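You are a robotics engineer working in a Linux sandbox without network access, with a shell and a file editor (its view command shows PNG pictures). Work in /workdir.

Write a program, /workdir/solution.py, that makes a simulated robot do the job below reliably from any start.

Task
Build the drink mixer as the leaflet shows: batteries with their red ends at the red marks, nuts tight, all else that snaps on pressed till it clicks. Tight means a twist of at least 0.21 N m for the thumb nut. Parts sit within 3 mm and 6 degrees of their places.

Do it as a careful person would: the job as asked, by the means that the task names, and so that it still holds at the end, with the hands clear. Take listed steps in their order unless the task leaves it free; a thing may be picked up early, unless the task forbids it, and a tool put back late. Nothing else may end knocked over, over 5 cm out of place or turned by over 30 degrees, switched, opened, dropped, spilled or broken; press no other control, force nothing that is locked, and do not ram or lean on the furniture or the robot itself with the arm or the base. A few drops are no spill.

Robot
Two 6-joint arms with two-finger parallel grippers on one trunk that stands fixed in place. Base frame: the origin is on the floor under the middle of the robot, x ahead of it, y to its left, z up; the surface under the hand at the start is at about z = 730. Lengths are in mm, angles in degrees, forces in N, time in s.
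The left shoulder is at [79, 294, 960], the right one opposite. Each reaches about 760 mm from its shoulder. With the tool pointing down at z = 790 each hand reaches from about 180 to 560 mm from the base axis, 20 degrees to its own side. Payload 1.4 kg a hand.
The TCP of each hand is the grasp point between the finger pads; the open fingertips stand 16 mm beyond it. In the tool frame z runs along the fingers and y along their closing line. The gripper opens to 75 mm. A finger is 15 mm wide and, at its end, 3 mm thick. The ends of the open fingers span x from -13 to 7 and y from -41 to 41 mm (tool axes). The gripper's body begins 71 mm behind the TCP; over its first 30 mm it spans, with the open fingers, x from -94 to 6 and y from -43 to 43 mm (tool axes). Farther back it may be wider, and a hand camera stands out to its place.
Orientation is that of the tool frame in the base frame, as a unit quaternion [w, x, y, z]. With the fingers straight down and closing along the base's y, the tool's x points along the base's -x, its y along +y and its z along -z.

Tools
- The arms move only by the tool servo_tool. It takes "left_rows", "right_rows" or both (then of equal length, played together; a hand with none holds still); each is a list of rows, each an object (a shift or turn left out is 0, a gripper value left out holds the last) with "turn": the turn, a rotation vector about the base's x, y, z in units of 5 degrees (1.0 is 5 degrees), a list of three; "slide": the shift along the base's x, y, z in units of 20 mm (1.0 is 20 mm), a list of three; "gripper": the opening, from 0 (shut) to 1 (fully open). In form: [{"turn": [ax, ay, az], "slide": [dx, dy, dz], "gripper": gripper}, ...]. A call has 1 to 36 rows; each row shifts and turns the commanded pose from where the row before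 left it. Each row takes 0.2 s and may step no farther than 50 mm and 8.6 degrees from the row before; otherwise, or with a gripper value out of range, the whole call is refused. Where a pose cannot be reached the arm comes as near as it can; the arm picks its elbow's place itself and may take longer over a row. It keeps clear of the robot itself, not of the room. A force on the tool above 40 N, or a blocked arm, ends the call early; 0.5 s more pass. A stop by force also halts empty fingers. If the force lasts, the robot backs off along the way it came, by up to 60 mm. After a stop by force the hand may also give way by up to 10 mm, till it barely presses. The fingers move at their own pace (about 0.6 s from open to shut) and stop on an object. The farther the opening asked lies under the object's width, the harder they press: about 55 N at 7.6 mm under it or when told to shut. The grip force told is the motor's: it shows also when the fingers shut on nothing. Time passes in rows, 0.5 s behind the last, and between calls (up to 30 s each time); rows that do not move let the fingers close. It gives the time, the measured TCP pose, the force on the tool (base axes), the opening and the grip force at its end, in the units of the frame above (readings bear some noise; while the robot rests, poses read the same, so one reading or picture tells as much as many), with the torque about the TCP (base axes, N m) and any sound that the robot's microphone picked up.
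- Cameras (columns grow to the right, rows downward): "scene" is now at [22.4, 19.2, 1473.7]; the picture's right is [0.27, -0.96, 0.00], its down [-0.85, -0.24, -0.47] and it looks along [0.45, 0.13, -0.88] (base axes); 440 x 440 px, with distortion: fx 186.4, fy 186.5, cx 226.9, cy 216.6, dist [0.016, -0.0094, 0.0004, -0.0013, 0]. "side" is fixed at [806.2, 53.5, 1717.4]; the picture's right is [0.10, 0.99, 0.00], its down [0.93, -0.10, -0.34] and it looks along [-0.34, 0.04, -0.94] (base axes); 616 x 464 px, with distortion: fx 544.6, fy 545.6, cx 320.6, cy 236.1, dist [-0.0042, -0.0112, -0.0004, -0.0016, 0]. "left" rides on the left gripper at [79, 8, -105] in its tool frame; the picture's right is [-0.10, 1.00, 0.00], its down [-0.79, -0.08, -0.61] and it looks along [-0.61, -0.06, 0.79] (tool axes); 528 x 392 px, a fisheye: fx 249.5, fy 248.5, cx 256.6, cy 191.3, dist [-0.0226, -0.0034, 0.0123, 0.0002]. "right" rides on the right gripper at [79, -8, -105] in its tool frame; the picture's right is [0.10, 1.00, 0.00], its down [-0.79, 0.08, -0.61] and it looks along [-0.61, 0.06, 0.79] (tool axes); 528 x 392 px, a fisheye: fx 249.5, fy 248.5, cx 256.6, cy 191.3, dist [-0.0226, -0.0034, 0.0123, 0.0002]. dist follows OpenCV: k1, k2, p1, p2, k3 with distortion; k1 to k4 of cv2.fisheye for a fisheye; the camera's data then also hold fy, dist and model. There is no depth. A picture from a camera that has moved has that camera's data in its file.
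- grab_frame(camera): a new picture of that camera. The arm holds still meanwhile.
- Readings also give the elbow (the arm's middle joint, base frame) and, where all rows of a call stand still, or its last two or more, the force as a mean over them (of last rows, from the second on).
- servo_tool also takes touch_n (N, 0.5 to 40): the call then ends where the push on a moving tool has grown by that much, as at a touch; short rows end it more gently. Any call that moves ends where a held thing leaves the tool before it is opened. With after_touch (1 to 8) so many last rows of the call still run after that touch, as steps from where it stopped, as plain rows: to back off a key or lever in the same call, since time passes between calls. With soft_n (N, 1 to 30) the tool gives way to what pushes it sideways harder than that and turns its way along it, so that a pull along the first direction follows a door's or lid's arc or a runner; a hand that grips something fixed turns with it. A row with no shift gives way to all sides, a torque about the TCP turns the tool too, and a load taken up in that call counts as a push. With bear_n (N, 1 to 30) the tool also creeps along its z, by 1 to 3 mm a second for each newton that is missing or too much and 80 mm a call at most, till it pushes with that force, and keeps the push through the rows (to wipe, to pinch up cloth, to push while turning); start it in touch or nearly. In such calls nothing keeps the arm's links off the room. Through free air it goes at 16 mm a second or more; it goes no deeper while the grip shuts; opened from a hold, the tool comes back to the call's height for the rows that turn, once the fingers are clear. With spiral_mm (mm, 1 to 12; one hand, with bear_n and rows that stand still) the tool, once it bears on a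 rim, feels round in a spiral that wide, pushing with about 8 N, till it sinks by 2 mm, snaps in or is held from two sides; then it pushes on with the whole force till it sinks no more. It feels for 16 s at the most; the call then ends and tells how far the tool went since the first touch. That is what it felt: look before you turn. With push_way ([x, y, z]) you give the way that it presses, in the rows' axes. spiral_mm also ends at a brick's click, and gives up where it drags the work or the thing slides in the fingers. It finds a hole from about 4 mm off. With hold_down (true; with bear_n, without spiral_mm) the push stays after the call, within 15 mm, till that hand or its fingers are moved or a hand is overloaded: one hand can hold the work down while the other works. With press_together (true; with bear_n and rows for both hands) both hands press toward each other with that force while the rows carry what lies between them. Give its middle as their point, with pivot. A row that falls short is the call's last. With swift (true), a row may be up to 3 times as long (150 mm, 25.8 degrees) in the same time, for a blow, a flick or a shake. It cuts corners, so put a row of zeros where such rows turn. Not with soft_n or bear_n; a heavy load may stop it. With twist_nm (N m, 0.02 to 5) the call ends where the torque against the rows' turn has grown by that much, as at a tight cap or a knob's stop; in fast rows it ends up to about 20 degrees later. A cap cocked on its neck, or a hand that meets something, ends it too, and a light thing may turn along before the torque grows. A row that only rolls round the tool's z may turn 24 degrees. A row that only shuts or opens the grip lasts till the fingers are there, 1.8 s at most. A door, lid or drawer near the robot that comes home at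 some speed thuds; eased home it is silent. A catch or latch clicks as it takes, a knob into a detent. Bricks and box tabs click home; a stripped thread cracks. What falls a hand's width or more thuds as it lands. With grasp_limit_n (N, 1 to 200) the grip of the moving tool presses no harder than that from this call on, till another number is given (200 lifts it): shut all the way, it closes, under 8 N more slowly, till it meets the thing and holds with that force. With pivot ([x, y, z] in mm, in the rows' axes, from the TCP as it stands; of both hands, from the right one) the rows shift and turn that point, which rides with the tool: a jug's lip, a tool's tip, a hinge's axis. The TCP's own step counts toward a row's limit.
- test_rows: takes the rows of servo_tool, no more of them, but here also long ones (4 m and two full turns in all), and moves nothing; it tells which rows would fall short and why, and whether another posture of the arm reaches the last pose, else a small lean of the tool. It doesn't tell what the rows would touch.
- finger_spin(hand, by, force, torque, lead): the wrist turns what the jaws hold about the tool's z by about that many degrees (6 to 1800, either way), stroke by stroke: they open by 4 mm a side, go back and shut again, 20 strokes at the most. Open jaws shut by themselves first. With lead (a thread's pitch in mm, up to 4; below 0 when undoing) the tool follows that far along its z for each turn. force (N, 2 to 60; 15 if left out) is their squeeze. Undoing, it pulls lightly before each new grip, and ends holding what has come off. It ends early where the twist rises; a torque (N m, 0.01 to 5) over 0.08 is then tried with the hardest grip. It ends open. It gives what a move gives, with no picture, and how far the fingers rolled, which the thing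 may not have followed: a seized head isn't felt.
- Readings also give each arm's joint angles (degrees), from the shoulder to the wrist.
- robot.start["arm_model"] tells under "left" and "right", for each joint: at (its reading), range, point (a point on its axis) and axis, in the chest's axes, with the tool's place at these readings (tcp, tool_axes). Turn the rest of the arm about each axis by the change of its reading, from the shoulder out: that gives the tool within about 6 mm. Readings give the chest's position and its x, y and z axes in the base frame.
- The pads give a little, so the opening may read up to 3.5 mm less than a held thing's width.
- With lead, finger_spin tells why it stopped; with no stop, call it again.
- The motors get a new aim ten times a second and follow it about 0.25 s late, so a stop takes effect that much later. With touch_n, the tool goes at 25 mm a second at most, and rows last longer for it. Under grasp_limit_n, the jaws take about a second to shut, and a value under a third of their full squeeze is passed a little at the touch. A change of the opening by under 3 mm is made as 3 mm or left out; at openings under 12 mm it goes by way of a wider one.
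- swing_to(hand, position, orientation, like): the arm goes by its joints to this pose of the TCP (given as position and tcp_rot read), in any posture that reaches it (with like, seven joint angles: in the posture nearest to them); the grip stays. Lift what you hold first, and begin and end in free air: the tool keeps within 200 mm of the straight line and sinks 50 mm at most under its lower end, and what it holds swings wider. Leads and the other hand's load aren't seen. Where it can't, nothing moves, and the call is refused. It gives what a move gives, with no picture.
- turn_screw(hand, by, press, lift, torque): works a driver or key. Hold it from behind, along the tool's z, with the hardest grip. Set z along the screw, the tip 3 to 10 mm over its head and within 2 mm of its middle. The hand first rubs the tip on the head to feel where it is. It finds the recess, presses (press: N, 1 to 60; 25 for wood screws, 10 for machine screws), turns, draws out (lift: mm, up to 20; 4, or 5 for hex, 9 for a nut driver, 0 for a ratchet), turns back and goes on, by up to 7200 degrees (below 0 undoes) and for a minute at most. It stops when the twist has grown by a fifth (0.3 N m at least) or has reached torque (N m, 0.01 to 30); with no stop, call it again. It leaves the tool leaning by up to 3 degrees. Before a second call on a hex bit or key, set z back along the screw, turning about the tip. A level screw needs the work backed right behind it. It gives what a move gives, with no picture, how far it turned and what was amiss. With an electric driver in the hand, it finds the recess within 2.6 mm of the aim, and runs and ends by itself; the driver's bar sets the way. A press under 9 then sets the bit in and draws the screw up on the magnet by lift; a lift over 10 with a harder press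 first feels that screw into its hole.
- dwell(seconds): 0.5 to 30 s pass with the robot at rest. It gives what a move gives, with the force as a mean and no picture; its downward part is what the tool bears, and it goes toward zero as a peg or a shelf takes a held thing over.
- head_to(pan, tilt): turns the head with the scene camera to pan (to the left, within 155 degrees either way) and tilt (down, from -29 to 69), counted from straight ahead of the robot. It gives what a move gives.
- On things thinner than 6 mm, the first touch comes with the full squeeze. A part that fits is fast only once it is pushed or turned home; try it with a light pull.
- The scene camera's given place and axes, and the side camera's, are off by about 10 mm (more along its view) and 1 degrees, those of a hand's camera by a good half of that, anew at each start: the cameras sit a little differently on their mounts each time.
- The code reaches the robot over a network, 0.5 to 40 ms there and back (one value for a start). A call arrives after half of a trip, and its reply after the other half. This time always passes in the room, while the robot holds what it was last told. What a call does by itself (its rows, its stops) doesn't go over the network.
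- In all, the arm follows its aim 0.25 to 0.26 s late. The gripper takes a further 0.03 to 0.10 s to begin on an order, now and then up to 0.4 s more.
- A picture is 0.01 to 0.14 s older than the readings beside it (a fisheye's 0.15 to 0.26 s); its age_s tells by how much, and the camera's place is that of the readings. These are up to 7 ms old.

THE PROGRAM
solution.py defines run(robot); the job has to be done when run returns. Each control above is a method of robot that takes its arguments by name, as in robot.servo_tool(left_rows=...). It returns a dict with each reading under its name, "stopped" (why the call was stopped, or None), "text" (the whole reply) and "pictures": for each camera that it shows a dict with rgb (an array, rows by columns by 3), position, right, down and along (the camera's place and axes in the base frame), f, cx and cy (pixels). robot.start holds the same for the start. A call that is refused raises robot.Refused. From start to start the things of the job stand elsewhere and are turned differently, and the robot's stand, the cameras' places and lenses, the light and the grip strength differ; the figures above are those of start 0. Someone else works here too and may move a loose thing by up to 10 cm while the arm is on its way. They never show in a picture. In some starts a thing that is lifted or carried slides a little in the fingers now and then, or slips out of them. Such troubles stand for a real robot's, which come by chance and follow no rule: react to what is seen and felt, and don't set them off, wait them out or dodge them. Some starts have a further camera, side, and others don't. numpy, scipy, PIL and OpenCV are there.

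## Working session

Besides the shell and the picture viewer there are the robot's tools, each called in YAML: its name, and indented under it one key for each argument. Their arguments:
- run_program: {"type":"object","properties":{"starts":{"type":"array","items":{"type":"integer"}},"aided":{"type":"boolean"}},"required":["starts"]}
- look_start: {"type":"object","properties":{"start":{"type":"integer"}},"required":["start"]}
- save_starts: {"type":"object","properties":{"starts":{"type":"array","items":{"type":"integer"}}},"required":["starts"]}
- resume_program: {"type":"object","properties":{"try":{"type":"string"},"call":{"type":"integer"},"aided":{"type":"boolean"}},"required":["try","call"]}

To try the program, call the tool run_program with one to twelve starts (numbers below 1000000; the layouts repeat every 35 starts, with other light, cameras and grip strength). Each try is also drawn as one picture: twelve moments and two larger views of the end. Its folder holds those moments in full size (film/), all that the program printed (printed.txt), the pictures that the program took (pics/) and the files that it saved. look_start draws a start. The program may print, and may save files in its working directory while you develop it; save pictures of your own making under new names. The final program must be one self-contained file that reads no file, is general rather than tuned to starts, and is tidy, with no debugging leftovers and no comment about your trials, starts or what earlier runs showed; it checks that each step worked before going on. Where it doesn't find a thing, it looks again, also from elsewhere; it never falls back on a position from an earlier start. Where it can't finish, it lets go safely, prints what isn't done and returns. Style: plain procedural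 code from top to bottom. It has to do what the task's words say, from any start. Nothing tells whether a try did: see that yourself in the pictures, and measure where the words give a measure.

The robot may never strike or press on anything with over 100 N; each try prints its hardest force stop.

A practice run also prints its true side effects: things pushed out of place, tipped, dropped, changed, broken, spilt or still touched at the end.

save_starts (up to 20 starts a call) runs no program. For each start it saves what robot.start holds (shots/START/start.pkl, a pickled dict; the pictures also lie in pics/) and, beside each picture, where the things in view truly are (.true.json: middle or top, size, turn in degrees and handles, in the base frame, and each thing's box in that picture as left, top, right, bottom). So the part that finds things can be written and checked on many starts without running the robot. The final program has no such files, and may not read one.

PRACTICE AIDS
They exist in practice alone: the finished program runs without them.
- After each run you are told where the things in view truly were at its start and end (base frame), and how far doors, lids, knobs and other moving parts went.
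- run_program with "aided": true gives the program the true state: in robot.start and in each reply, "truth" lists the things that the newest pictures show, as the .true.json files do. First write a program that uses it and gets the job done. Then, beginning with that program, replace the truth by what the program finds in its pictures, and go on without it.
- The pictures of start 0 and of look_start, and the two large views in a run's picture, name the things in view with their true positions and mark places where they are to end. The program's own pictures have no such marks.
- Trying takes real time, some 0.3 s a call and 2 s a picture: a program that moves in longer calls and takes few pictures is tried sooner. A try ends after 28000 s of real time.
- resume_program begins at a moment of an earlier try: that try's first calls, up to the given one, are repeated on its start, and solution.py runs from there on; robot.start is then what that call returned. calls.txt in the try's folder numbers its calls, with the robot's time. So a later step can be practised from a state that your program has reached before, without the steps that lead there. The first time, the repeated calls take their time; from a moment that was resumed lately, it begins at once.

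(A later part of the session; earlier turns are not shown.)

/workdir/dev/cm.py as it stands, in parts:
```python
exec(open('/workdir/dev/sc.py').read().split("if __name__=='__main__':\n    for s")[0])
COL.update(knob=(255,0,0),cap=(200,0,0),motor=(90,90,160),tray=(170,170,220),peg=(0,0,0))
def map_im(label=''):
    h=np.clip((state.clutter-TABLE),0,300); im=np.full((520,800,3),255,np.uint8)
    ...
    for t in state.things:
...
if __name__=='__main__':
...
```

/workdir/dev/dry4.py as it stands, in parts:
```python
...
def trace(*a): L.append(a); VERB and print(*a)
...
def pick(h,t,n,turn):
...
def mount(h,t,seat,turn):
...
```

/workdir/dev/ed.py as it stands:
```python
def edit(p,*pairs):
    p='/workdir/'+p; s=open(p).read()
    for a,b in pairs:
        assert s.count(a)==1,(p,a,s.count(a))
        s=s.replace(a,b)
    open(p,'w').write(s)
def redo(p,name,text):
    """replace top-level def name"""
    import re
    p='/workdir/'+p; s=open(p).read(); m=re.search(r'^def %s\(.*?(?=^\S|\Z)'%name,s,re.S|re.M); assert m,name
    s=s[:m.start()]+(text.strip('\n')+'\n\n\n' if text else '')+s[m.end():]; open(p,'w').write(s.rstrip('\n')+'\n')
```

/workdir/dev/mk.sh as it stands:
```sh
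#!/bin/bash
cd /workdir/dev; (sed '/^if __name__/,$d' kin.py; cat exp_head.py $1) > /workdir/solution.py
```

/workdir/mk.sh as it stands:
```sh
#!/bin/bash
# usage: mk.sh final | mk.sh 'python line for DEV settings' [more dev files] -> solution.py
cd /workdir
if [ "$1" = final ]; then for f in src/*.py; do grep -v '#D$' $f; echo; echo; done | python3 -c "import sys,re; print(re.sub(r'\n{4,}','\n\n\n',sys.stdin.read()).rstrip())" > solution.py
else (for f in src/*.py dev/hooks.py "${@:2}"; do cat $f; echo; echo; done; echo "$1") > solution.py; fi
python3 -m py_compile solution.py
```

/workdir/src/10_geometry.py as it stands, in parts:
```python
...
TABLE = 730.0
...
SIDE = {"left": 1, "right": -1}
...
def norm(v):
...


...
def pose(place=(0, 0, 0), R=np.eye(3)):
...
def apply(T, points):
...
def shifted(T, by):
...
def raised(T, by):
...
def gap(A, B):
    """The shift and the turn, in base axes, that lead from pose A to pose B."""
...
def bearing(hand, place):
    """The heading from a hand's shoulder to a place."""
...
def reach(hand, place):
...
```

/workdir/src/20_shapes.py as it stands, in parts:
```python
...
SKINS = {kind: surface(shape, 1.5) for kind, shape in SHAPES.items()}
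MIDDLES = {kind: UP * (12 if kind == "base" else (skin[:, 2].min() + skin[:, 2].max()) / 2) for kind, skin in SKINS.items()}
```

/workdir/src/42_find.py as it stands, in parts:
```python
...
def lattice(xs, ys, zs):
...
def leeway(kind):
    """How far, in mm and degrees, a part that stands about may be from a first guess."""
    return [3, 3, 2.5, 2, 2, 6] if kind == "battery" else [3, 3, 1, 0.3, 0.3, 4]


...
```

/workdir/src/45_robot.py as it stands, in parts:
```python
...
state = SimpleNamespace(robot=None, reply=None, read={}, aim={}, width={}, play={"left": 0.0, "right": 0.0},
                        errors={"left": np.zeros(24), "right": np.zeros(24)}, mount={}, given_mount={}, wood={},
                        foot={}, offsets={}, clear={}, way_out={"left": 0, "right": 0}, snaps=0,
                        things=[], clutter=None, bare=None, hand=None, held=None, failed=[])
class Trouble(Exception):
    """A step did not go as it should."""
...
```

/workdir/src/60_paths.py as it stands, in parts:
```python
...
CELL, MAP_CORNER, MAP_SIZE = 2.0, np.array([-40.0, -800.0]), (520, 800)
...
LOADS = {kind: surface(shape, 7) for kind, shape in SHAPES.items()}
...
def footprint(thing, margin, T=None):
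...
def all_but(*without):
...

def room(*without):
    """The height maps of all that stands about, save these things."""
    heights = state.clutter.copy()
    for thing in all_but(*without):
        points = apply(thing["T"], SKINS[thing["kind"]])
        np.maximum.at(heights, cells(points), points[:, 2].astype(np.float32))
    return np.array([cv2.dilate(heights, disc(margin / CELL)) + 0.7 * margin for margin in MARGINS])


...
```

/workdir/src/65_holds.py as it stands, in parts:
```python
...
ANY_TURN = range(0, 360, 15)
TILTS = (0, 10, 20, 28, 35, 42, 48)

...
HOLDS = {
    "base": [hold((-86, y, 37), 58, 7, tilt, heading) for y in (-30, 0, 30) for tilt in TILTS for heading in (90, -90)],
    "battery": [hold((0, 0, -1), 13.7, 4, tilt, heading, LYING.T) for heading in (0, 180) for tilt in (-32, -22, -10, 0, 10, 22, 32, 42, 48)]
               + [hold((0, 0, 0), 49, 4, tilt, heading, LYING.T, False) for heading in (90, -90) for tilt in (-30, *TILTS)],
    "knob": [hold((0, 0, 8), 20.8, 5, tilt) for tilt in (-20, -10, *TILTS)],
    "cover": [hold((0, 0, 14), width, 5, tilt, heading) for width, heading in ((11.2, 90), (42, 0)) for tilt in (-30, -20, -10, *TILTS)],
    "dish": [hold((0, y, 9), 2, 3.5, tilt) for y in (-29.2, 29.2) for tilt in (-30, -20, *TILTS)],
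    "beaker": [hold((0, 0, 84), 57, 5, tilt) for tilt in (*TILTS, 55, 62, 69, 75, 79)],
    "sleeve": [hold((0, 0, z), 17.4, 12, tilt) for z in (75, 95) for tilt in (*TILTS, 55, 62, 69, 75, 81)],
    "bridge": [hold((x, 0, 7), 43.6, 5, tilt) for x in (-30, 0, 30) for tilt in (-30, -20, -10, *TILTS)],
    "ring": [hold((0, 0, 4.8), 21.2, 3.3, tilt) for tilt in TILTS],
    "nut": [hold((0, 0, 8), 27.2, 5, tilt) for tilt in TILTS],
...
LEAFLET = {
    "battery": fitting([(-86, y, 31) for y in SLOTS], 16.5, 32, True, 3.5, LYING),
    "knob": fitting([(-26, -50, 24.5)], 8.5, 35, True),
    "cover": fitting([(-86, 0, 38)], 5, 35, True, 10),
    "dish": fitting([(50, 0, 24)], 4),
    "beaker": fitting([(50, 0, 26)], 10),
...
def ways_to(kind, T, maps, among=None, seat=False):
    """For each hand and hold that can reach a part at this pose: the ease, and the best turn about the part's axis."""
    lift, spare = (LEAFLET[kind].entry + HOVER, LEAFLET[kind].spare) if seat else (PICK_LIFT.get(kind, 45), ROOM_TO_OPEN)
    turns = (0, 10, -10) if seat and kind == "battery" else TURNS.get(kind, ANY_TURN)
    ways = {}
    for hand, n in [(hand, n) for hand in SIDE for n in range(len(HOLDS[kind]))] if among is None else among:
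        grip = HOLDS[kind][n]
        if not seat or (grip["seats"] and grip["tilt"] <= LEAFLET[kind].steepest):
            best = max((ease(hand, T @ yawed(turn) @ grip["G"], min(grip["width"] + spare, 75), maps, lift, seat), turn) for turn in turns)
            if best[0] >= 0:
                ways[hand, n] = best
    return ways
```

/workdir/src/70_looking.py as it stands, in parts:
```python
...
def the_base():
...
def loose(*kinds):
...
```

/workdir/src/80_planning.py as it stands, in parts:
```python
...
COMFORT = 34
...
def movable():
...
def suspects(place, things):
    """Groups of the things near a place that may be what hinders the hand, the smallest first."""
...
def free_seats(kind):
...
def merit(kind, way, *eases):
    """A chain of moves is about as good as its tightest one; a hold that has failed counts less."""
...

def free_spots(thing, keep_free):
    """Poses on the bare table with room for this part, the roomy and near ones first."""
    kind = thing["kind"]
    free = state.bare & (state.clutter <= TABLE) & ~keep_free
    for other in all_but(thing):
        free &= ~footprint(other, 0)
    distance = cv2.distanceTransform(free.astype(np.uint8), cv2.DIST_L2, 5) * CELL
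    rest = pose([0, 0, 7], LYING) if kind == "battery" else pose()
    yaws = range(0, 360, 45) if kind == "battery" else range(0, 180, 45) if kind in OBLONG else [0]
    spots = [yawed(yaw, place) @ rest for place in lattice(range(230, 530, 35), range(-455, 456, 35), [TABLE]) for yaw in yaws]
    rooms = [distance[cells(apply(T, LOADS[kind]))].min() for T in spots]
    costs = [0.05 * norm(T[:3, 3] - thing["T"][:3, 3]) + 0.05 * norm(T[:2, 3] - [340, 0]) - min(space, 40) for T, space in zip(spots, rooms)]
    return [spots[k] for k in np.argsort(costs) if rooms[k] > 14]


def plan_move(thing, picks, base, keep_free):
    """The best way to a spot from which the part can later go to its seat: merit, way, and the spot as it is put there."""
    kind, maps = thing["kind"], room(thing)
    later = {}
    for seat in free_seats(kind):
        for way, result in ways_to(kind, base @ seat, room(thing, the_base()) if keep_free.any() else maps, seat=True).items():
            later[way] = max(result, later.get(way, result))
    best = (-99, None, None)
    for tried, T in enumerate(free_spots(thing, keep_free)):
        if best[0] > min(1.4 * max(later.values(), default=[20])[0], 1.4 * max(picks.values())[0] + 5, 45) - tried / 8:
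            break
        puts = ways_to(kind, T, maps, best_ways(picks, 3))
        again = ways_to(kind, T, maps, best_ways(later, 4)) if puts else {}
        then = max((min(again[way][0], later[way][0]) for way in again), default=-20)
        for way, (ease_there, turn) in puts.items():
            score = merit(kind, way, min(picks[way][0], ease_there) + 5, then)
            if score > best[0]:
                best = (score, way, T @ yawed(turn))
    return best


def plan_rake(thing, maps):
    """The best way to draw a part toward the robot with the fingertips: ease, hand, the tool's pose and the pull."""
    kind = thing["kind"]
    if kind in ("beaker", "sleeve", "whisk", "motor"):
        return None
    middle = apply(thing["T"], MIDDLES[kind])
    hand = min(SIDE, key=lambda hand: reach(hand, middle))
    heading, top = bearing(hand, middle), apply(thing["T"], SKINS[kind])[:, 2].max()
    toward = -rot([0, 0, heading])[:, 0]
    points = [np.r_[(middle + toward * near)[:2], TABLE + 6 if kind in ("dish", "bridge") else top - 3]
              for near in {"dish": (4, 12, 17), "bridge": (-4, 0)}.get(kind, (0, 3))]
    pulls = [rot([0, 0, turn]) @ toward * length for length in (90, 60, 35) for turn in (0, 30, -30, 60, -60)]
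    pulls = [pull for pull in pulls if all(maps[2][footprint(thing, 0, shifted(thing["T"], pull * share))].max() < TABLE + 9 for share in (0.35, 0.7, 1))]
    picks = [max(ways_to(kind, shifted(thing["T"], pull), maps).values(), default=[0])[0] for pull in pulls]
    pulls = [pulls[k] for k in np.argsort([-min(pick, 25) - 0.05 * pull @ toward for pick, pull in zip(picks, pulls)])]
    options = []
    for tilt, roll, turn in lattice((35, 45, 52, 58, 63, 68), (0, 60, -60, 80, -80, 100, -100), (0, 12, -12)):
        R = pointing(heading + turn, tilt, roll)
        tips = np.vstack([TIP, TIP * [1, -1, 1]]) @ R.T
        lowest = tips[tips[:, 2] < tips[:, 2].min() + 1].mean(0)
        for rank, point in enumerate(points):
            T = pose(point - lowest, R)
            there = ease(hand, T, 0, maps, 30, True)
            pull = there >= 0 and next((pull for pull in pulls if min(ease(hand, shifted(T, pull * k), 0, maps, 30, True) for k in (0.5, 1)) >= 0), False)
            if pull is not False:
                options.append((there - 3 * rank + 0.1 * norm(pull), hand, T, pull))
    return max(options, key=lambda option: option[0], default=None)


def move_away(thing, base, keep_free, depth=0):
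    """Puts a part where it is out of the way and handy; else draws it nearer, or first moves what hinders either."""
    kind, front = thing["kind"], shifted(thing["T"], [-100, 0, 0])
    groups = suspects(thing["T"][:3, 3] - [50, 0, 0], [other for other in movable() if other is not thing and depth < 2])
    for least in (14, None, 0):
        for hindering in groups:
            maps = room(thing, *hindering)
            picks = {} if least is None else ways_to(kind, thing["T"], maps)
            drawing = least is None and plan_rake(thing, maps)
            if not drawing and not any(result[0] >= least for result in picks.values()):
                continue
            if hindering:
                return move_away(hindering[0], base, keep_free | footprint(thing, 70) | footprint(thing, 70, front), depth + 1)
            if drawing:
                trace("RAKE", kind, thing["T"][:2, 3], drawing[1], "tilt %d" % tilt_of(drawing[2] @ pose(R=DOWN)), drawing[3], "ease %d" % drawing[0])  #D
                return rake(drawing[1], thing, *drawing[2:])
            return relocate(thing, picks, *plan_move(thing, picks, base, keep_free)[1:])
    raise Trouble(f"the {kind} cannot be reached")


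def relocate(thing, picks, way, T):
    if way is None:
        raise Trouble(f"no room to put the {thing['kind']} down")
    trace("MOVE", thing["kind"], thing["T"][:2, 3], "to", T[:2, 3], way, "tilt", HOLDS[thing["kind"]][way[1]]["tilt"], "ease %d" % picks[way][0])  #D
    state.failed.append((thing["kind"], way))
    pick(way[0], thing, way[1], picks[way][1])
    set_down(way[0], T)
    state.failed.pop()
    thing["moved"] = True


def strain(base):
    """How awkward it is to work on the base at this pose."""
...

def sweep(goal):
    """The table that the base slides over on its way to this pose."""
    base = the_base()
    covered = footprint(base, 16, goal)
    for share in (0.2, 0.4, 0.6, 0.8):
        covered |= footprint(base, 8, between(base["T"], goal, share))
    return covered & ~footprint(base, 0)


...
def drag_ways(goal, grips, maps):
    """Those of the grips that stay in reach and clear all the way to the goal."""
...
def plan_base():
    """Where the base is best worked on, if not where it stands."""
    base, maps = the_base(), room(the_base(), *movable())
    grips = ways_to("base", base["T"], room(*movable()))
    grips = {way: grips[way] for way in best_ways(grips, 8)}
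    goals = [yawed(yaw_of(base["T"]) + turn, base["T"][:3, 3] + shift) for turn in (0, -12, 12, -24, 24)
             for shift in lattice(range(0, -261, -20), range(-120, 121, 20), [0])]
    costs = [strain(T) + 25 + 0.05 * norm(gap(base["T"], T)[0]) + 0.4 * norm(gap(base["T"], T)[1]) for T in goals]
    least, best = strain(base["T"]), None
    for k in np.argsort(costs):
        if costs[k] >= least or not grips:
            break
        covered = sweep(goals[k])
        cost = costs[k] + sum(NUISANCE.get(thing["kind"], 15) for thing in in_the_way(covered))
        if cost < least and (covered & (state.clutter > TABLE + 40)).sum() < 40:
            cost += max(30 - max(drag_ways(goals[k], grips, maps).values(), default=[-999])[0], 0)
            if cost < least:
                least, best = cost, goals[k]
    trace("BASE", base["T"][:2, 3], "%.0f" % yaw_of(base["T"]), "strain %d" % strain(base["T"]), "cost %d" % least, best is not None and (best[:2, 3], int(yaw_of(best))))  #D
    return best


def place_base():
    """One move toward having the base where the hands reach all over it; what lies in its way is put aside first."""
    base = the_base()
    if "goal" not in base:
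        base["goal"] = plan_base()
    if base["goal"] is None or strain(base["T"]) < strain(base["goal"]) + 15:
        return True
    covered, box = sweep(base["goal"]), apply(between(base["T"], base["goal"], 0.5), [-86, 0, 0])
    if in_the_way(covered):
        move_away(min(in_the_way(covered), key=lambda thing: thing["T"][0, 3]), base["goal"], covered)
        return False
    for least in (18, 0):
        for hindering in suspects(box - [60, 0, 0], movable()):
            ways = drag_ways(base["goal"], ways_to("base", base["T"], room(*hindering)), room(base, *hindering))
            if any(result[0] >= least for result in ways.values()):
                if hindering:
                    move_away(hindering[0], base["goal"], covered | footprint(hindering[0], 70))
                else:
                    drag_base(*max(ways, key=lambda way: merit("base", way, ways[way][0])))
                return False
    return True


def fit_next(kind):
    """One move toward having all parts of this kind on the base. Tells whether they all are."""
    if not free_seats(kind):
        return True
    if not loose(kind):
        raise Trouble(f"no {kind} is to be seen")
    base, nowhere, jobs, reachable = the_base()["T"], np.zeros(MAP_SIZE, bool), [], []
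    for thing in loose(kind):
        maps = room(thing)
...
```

View /workdir/v/a.png

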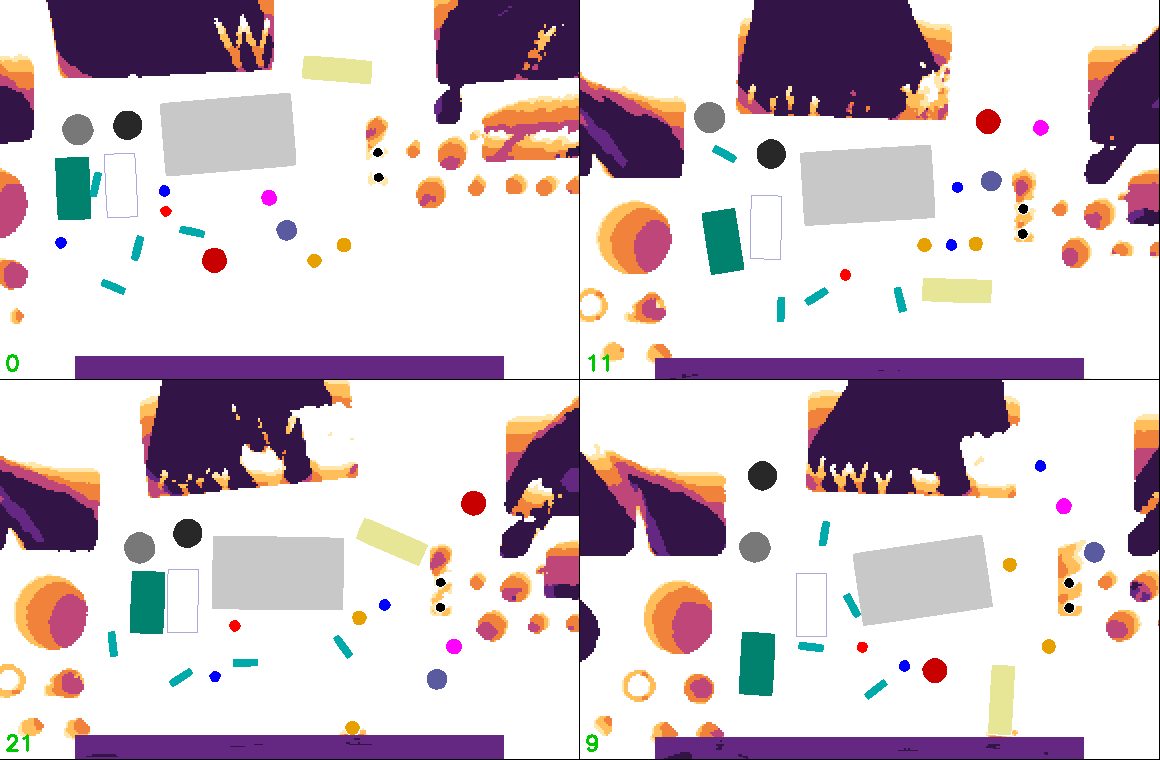

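```bash
cd /workdir && cat > dev/t.py <<'E'
exec(open('/workdir/dev/ed.py').read())
edit('src/42_find.py',
("return [3, 3, 2.5, 2, 2, 6] if kind == \"battery\" else [3, 3, 1, 0.3, 0.3, 4]","return [3, 3, 1.2, 1, 1, 6] if kind == \"battery\" else [3, 3, 1, 0.3, 0.3, 4]"))
edit('src/60_paths.py',
('''def room(*without):
    """The height maps of all that stands about, save these things."""
    heights = state.clutter.copy()
    for thing in all_but(*without):
''','''def grounded(kind, T):
    """This pose, raised if the part would reach into the table."""
    return raised(T, max(0, TABLE + 0.3 - apply(T, LOADS[kind])[:, 2].min()) if kind != "base" else 0)


def room(*without, also=()):
    """The height maps of all that stands about, save these things."""
    heights = state.clutter.copy()
    for thing in [*all_but(*without), *also]:
'''))
edit('src/65_holds.py',
("TILTS = (0, 10, 20, 28, 35, 42, 48)","TILTS = (-40, -30, -20, -10, 0, 10, 20, 28, 35, 42, 48)"),
("for tilt in (-32, -22, -10, 0, 10, 22, 32, 42, 48)]","for tilt in (-42, -32, -22, -10, 0, 10, 22, 32, 42, 48)]"),
("for heading in (90, -90) for tilt in (-30, *TILTS)]","for heading in (90, -90) for tilt in TILTS]"),
("for y in (-30, 0, 30) for tilt in TILTS for","for y in (-30, 0, 30) for tilt in TILTS[3:] for"),
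("for tilt in (-20, -10, *TILTS)]","for tilt in TILTS]"),
("((11.2, 90), (42, 0)) for tilt in (-30, -20, -10, *TILTS)]","((11.2, 90), (42, 0)) for tilt in TILTS]"),
("for tilt in (-30, -20, *TILTS)]","for tilt in TILTS]"),
("for x in (-30, 0, 30) for tilt in (-30, -20, -10, *TILTS)]","for x in (-30, 0, 30) for tilt in TILTS]"),
("for z in (75, 95) for tilt in (*TILTS, 55,","for z in (75, 95) for tilt in (*TILTS[3:], 55,"),
("    ways = {}\n","    T, ways = grounded(kind, T), {}\n"))
edit('src/80_planning.py',
("""def free_spots(thing, keep_free):
    \"\"\"Poses on the bare table with room for this part, the roomy and near ones first.\"\"\"""","""def free_spots(thing, base, keep_free):
    \"\"\"Poses on the bare table with room for this part, the roomy and near ones first; tall parts keep away from the base.\"\"\""""),
("""    costs = [0.05 * norm(T[:3, 3] - thing["T"][:3, 3]) + 0.05 * norm(T[:2, 3] - [340, 0]) - min(space, 40) for T, space in zip(spots, rooms)]
""","""    busy = apply(base, lattice((-86, -4, 104), [0], [0]))
    costs = [0.05 * norm(T[:3, 3] - thing["T"][:3, 3]) + 0.05 * norm(T[:2, 3] - [340, 0]) - min(space, 40)
             + 0.006 * MIDDLES[kind][2] * max(0, 210 - norm(busy - T[:3, 3]).min()) for T, space in zip(spots, rooms)]
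"""),
("free_spots(thing, keep_free)):","free_spots(thing, base, keep_free)):"),
("""    later = {}
    for seat in free_seats(kind):
        for way, result in ways_to(kind, base @ seat, room(thing, the_base()) if keep_free.any() else maps, seat=True).items():
""","""    later, at_seat = {}, room(the_base(), *movable(), thing, also=[{"kind": "base", "T": base}])
    for seat in free_seats(kind):
        for way, result in ways_to(kind, base @ seat, at_seat, seat=True).items():
"""),
("""    middle = apply(thing["T"], MIDDLES[kind])
    hand = min(SIDE, key=lambda hand: reach(hand, middle))
    heading, top = bearing(hand, middle), apply(thing["T"], SKINS[kind])[:, 2].max()
""","""    middle = apply(thing["T"], MIDDLES[kind])
    hand = min(SIDE, key=lambda hand: reach(hand, middle))
    heading, top = bearing(hand, middle), apply(grounded(kind, thing["T"]), SKINS[kind])[:, 2].max()
"""),
("""def sweep(goal):""","""def best_ease(ways):
    return max(ways.values(), default=[-50])[0]


def cramp(base):
    \"\"\"How much the things that stay where they are hinder the work low on the base at this pose.\"\"\"
    maps = room(the_base(), *movable(), also=[{"kind": "base", "T": base}])
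    return sum(3 * max(0, 26 - best_ease(ways_to(kind, base @ seat, maps, seat=True))) for kind in ("battery", "knob") for seat in LEAFLET[kind].seats[::3])


def sweep(goal):"""),
("""    least, best = strain(base["T"]), None
""","""    least, best = strain(base["T"]) + cramp(base["T"]), None
"""),
("""            cost += max(30 - max(drag_ways(goals[k], grips, maps).values(), default=[-999])[0], 0)
            if cost < least:
""","""            cost += 3 * max(0, 26 - best_ease(drag_ways(goals[k], grips, maps)))
            cost += cramp(goals[k]) if cost < least else 0
            if cost < least:
"""),
("""    if base["goal"] is None or strain(base["T"]) < strain(base["goal"]) + 15:
""","""    if base["goal"] is None or norm(np.concatenate(gap(base["T"], base["goal"]))) < 20:
"""),
("""    picks = [max(ways_to(kind, shifted(thing["T"], pull), maps).values(), default=[0])[0] for pull in pulls]
""","""    picks = [max(0, best_ease(ways_to(kind, shifted(thing["T"], pull), maps))) for pull in pulls]
"""),
("""            if not drawing and not any(result[0] >= least for result in picks.values()):""","""            if not drawing and not (picks and best_ease(picks) >= least):"""),
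("            if any(result[0] >= least for result in ways.values()):","            if best_ease(ways) >= least:"),
("min(1.4 * max(later.values(), default=[20])[0], 1.4 * max(picks.values())[0] + 5, 45)","min(1.4 * best_ease(later), 1.4 * best_ease(picks) + 5, 45)"),
("""    thing["moved"] = True
""","""    thing["moves"] = thing.get("moves", 0) + 1
"""))
redo('src/80_planning.py','fit_next','''
def clear_seats(kind):
    """Moves a loose part that keeps the hand from a seat. Tells whether there was one."""
    base = the_base()
    for seat in free_seats(kind):
        T = base["T"] @ seat
        now = best_ease(ways_to(kind, T, room(), seat=True))
        for hindering in suspects(T[:3, 3], [thing for thing in movable() if thing.get("moves", 0) < 2])[1:] if now < 24 else []:
            if best_ease(ways_to(kind, T, room(*hindering), seat=True)) > now + 5:
                move_away(max(hindering, key=lambda thing: MIDDLES[thing["kind"]][2]), base["T"], footprint(base, 70))
                return True
    return False


def fit_next(kind):
    """One move toward having all parts of this kind on the base. Tells whether they all are."""
    if not free_seats(kind):
        return True
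    if not loose(kind):
        raise Trouble(f"no {kind} is to be seen")
    if clear_seats(kind):
        return False
    base, nowhere, jobs, reachable = the_base()["T"], np.zeros(MAP_SIZE, bool), [], []
    for thing in loose(kind):
        maps = room(thing)
        picks = ways_to(kind, thing["T"], maps)
        reachable.append((best_ease(picks) - 10 * thing.get("moves", 0), thing))
        for seat in free_seats(kind):
            for way, (ease_there, turn) in ways_to(kind, base @ seat, maps, list(picks), True).items():
                jobs.append((merit(kind, way, picks[way][0], ease_there), thing, picks, way, seat, turn))
    score, thing, picks, way, seat, turn = max(jobs, key=lambda job: job[0], default=[-99] + [None] * 5)
    if thing is None or (best_ease(picks) < 14 and not thing.get("moves") and kind != "sleeve"):
        thing = thing or max(reachable, key=lambda pair: pair[0])[1]
        if thing.get("moves", 0) > 2:
            raise Trouble(f"the {kind} cannot be brought to its place")
        move_away(thing, base, nowhere)
        return False
    if score < COMFORT and thing.get("moves", 0) < 2:
        better, *move = plan_move(thing, picks, base, nowhere)
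        if better > score + (16 if kind in ("sleeve", "whisk") else 4) + 6 * thing.get("moves", 0):
            relocate(thing, picks, *move)
            return False
    trace("JOB", kind, thing["T"][:2, 3], seat[:2, 3], way, "tilt", HOLDS[kind][way[1]]["tilt"], picks[way][1], turn, "merit %d" % score)  #D
    state.failed.append((kind, way))
    pick(way[0], thing, way[1], picks[way][1])
    mount(way[0], thing, seat, turn)
    if "seat" in thing:
        state.failed.pop()
    return not free_seats(kind)
''')
E
python3 dev/t.py
cat > dev/all.sh <<'E'
#!/bin/bash
# all.sh script starts... : runs a dev script over starts on both cores
s=$1; shift; printf '%s\n' "$@" | xargs -P2 -n1 python3 /workdir/dev/$s.py 2>&1 | sort -n
E
chmod +x dev/all.sh; time dev/all.sh stock $(seq 0 34) | tr '\n' ';'
```

```text
Still running in the background as job /tmp/bash_jobs.1000/67952cf56580 (pid 6363).
```

```bash
cd /workdir && cat /tmp/bash_jobs.1000/67952cf56580/stdout; echo
(dev/all.sh dry4 $(seq 0 34) > /tmp/dry.txt &) ; sleep 570; echo
```

```text
0 e3 [('cap', 0.4), ('motor', 0.37)];1 e2 ;2 e3 ;3 e3 ;4 e2 ;5 e2 ;6 e4 ;7 e1 ;8 e2 ;9 e2 ;10 e3 ;11 e7 ;12 e4 ;13 e3 ;14 e4 ;15 e2 ;16 e5 ;17 e2 ;18 e2 ;19 e2 [('sleeve', 0.33)];20 e2 ;21 e1 [('nut', 0.4)];22 e3 ;23 e4 [('sleeve', 0.36), ('cap', 0.35), ('battery', 0.31), ('nut', 0.37)];24 e3 ;25 e3 ;26 e3 ;27 e2 ;28 e2 ;29 e1 ;30 e3 ;31 e2 ;32 e2 ;33 e3 ;34 e2 ;
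```

```bash
while pgrep -f dry4.py >/dev/null; do sleep 5; done; cat /tmp/dry.txt
```

```text
0 68s B610>450,3,118 m:moto m:whis m:batt m:batt m:cove R:brid R:brid R:brid R:brid
1 68s B516>476,-34,-79 m:batt m:batt m:batt m:batt ('NOWAY', 'beaker') m:moto
2 54s B494>False m:batt m:batt m:batt
3 72s B507>447,-69,94 m:batt m:batt 14 m:cove m:whis 18
4 73s B580>440,-41,-89 m:moto m:ring m:batt m:brid m:batt R:knob R:dish R:cap m:cap
5 81s B587>447,-41,-95 m:batt m:ring m:batt m:brid m:beak m:dish 19 m:nut 17 m:moto m:cap
6 73s B538>398,-124,-93 m:batt m:ring m:batt m:ring m:batt R:batt m:batt m:moto
7 63s B489>429,26,64 m:brid m:batt m:knob m:nut 15
8 71s B503>False m:beak m:batt m:batt R:batt m:batt
9 44s B479>False m:batt R:batt
10 65s B549>469,47,-92 m:knob m:batt m:batt
11 66s B509>449,24,-86 m:nut m:batt m:batt
12 64s B496>456,-18,-91 R:batt R:batt m:beak m:batt
13 70s B579>459,16,-91 m:cove m:batt m:whis m:beak R:batt m:batt m:brid R:ring m:moto
14 60s B537>477,-85,-68 m:ring m:cap m:beak m:batt m:brid
15 50s B455>False m:batt m:batt
16 70s B603>423,-118,-86 m:batt m:ring m:brid m:knob m:beak R:dish m:dish m:moto
17 48s B511>471,-70,-73 m:ring m:batt R:ring m:ring 18
18 49s B484>444,33,-88 m:batt m:batt
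19 46s B532>472,98,67 m:ring ('TROUBLE', 'the bridge cannot be reached') m:cap
20 45s B522>462,62,-104 m:brid m:batt m:batt 15 m:ring
21 50s B493>False ('TROUBLE', 'the nut cannot be reached') m:cap
22 53s B475>335,110,177 m:batt m:batt
23 47s B545>485,151,-105 m:batt m:batt R:knob m:knob
24 45s B504>424,-79,-95 m:batt m:batt m:batt m:cap
25 58s B507>447,56,-98 m:batt m:batt m:batt
26 54s B529>449,-89,-77 m:batt m:batt m:ring m:moto
27 60s B535>False m:beak m:batt m:batt ('NOWAY', None) m:brid m:nut ('STROKE', 105) m:moto ('TROUBLE', 'the cap cannot be reached')
28 53s B540>460,13,-91 m:batt m:batt m:knob m:ring ('TROUBLE', 'the whisk cannot be reached')
29 62s B540>440,89,-86 m:brid m:knob m:beak m:batt m:whis m:cap
30 52s B498>458,-74,-79 m:batt m:batt m:batt R:batt m:batt m:cap
31 43s B534>454,78,-102 m:batt m:knob m:ring m:batt m:ring
32 51s B505>465,-64,-88 m:batt m:beak
33 40s B522>462,49,-116 m:brid m:batt m:cove
34 37s B484>444,-76,-78 R:batt m:batt m:batt 17 m:cap
```

```bash
cd /workdir
./mk.sh "DEV.most=4"
```

```text
(no output)
```

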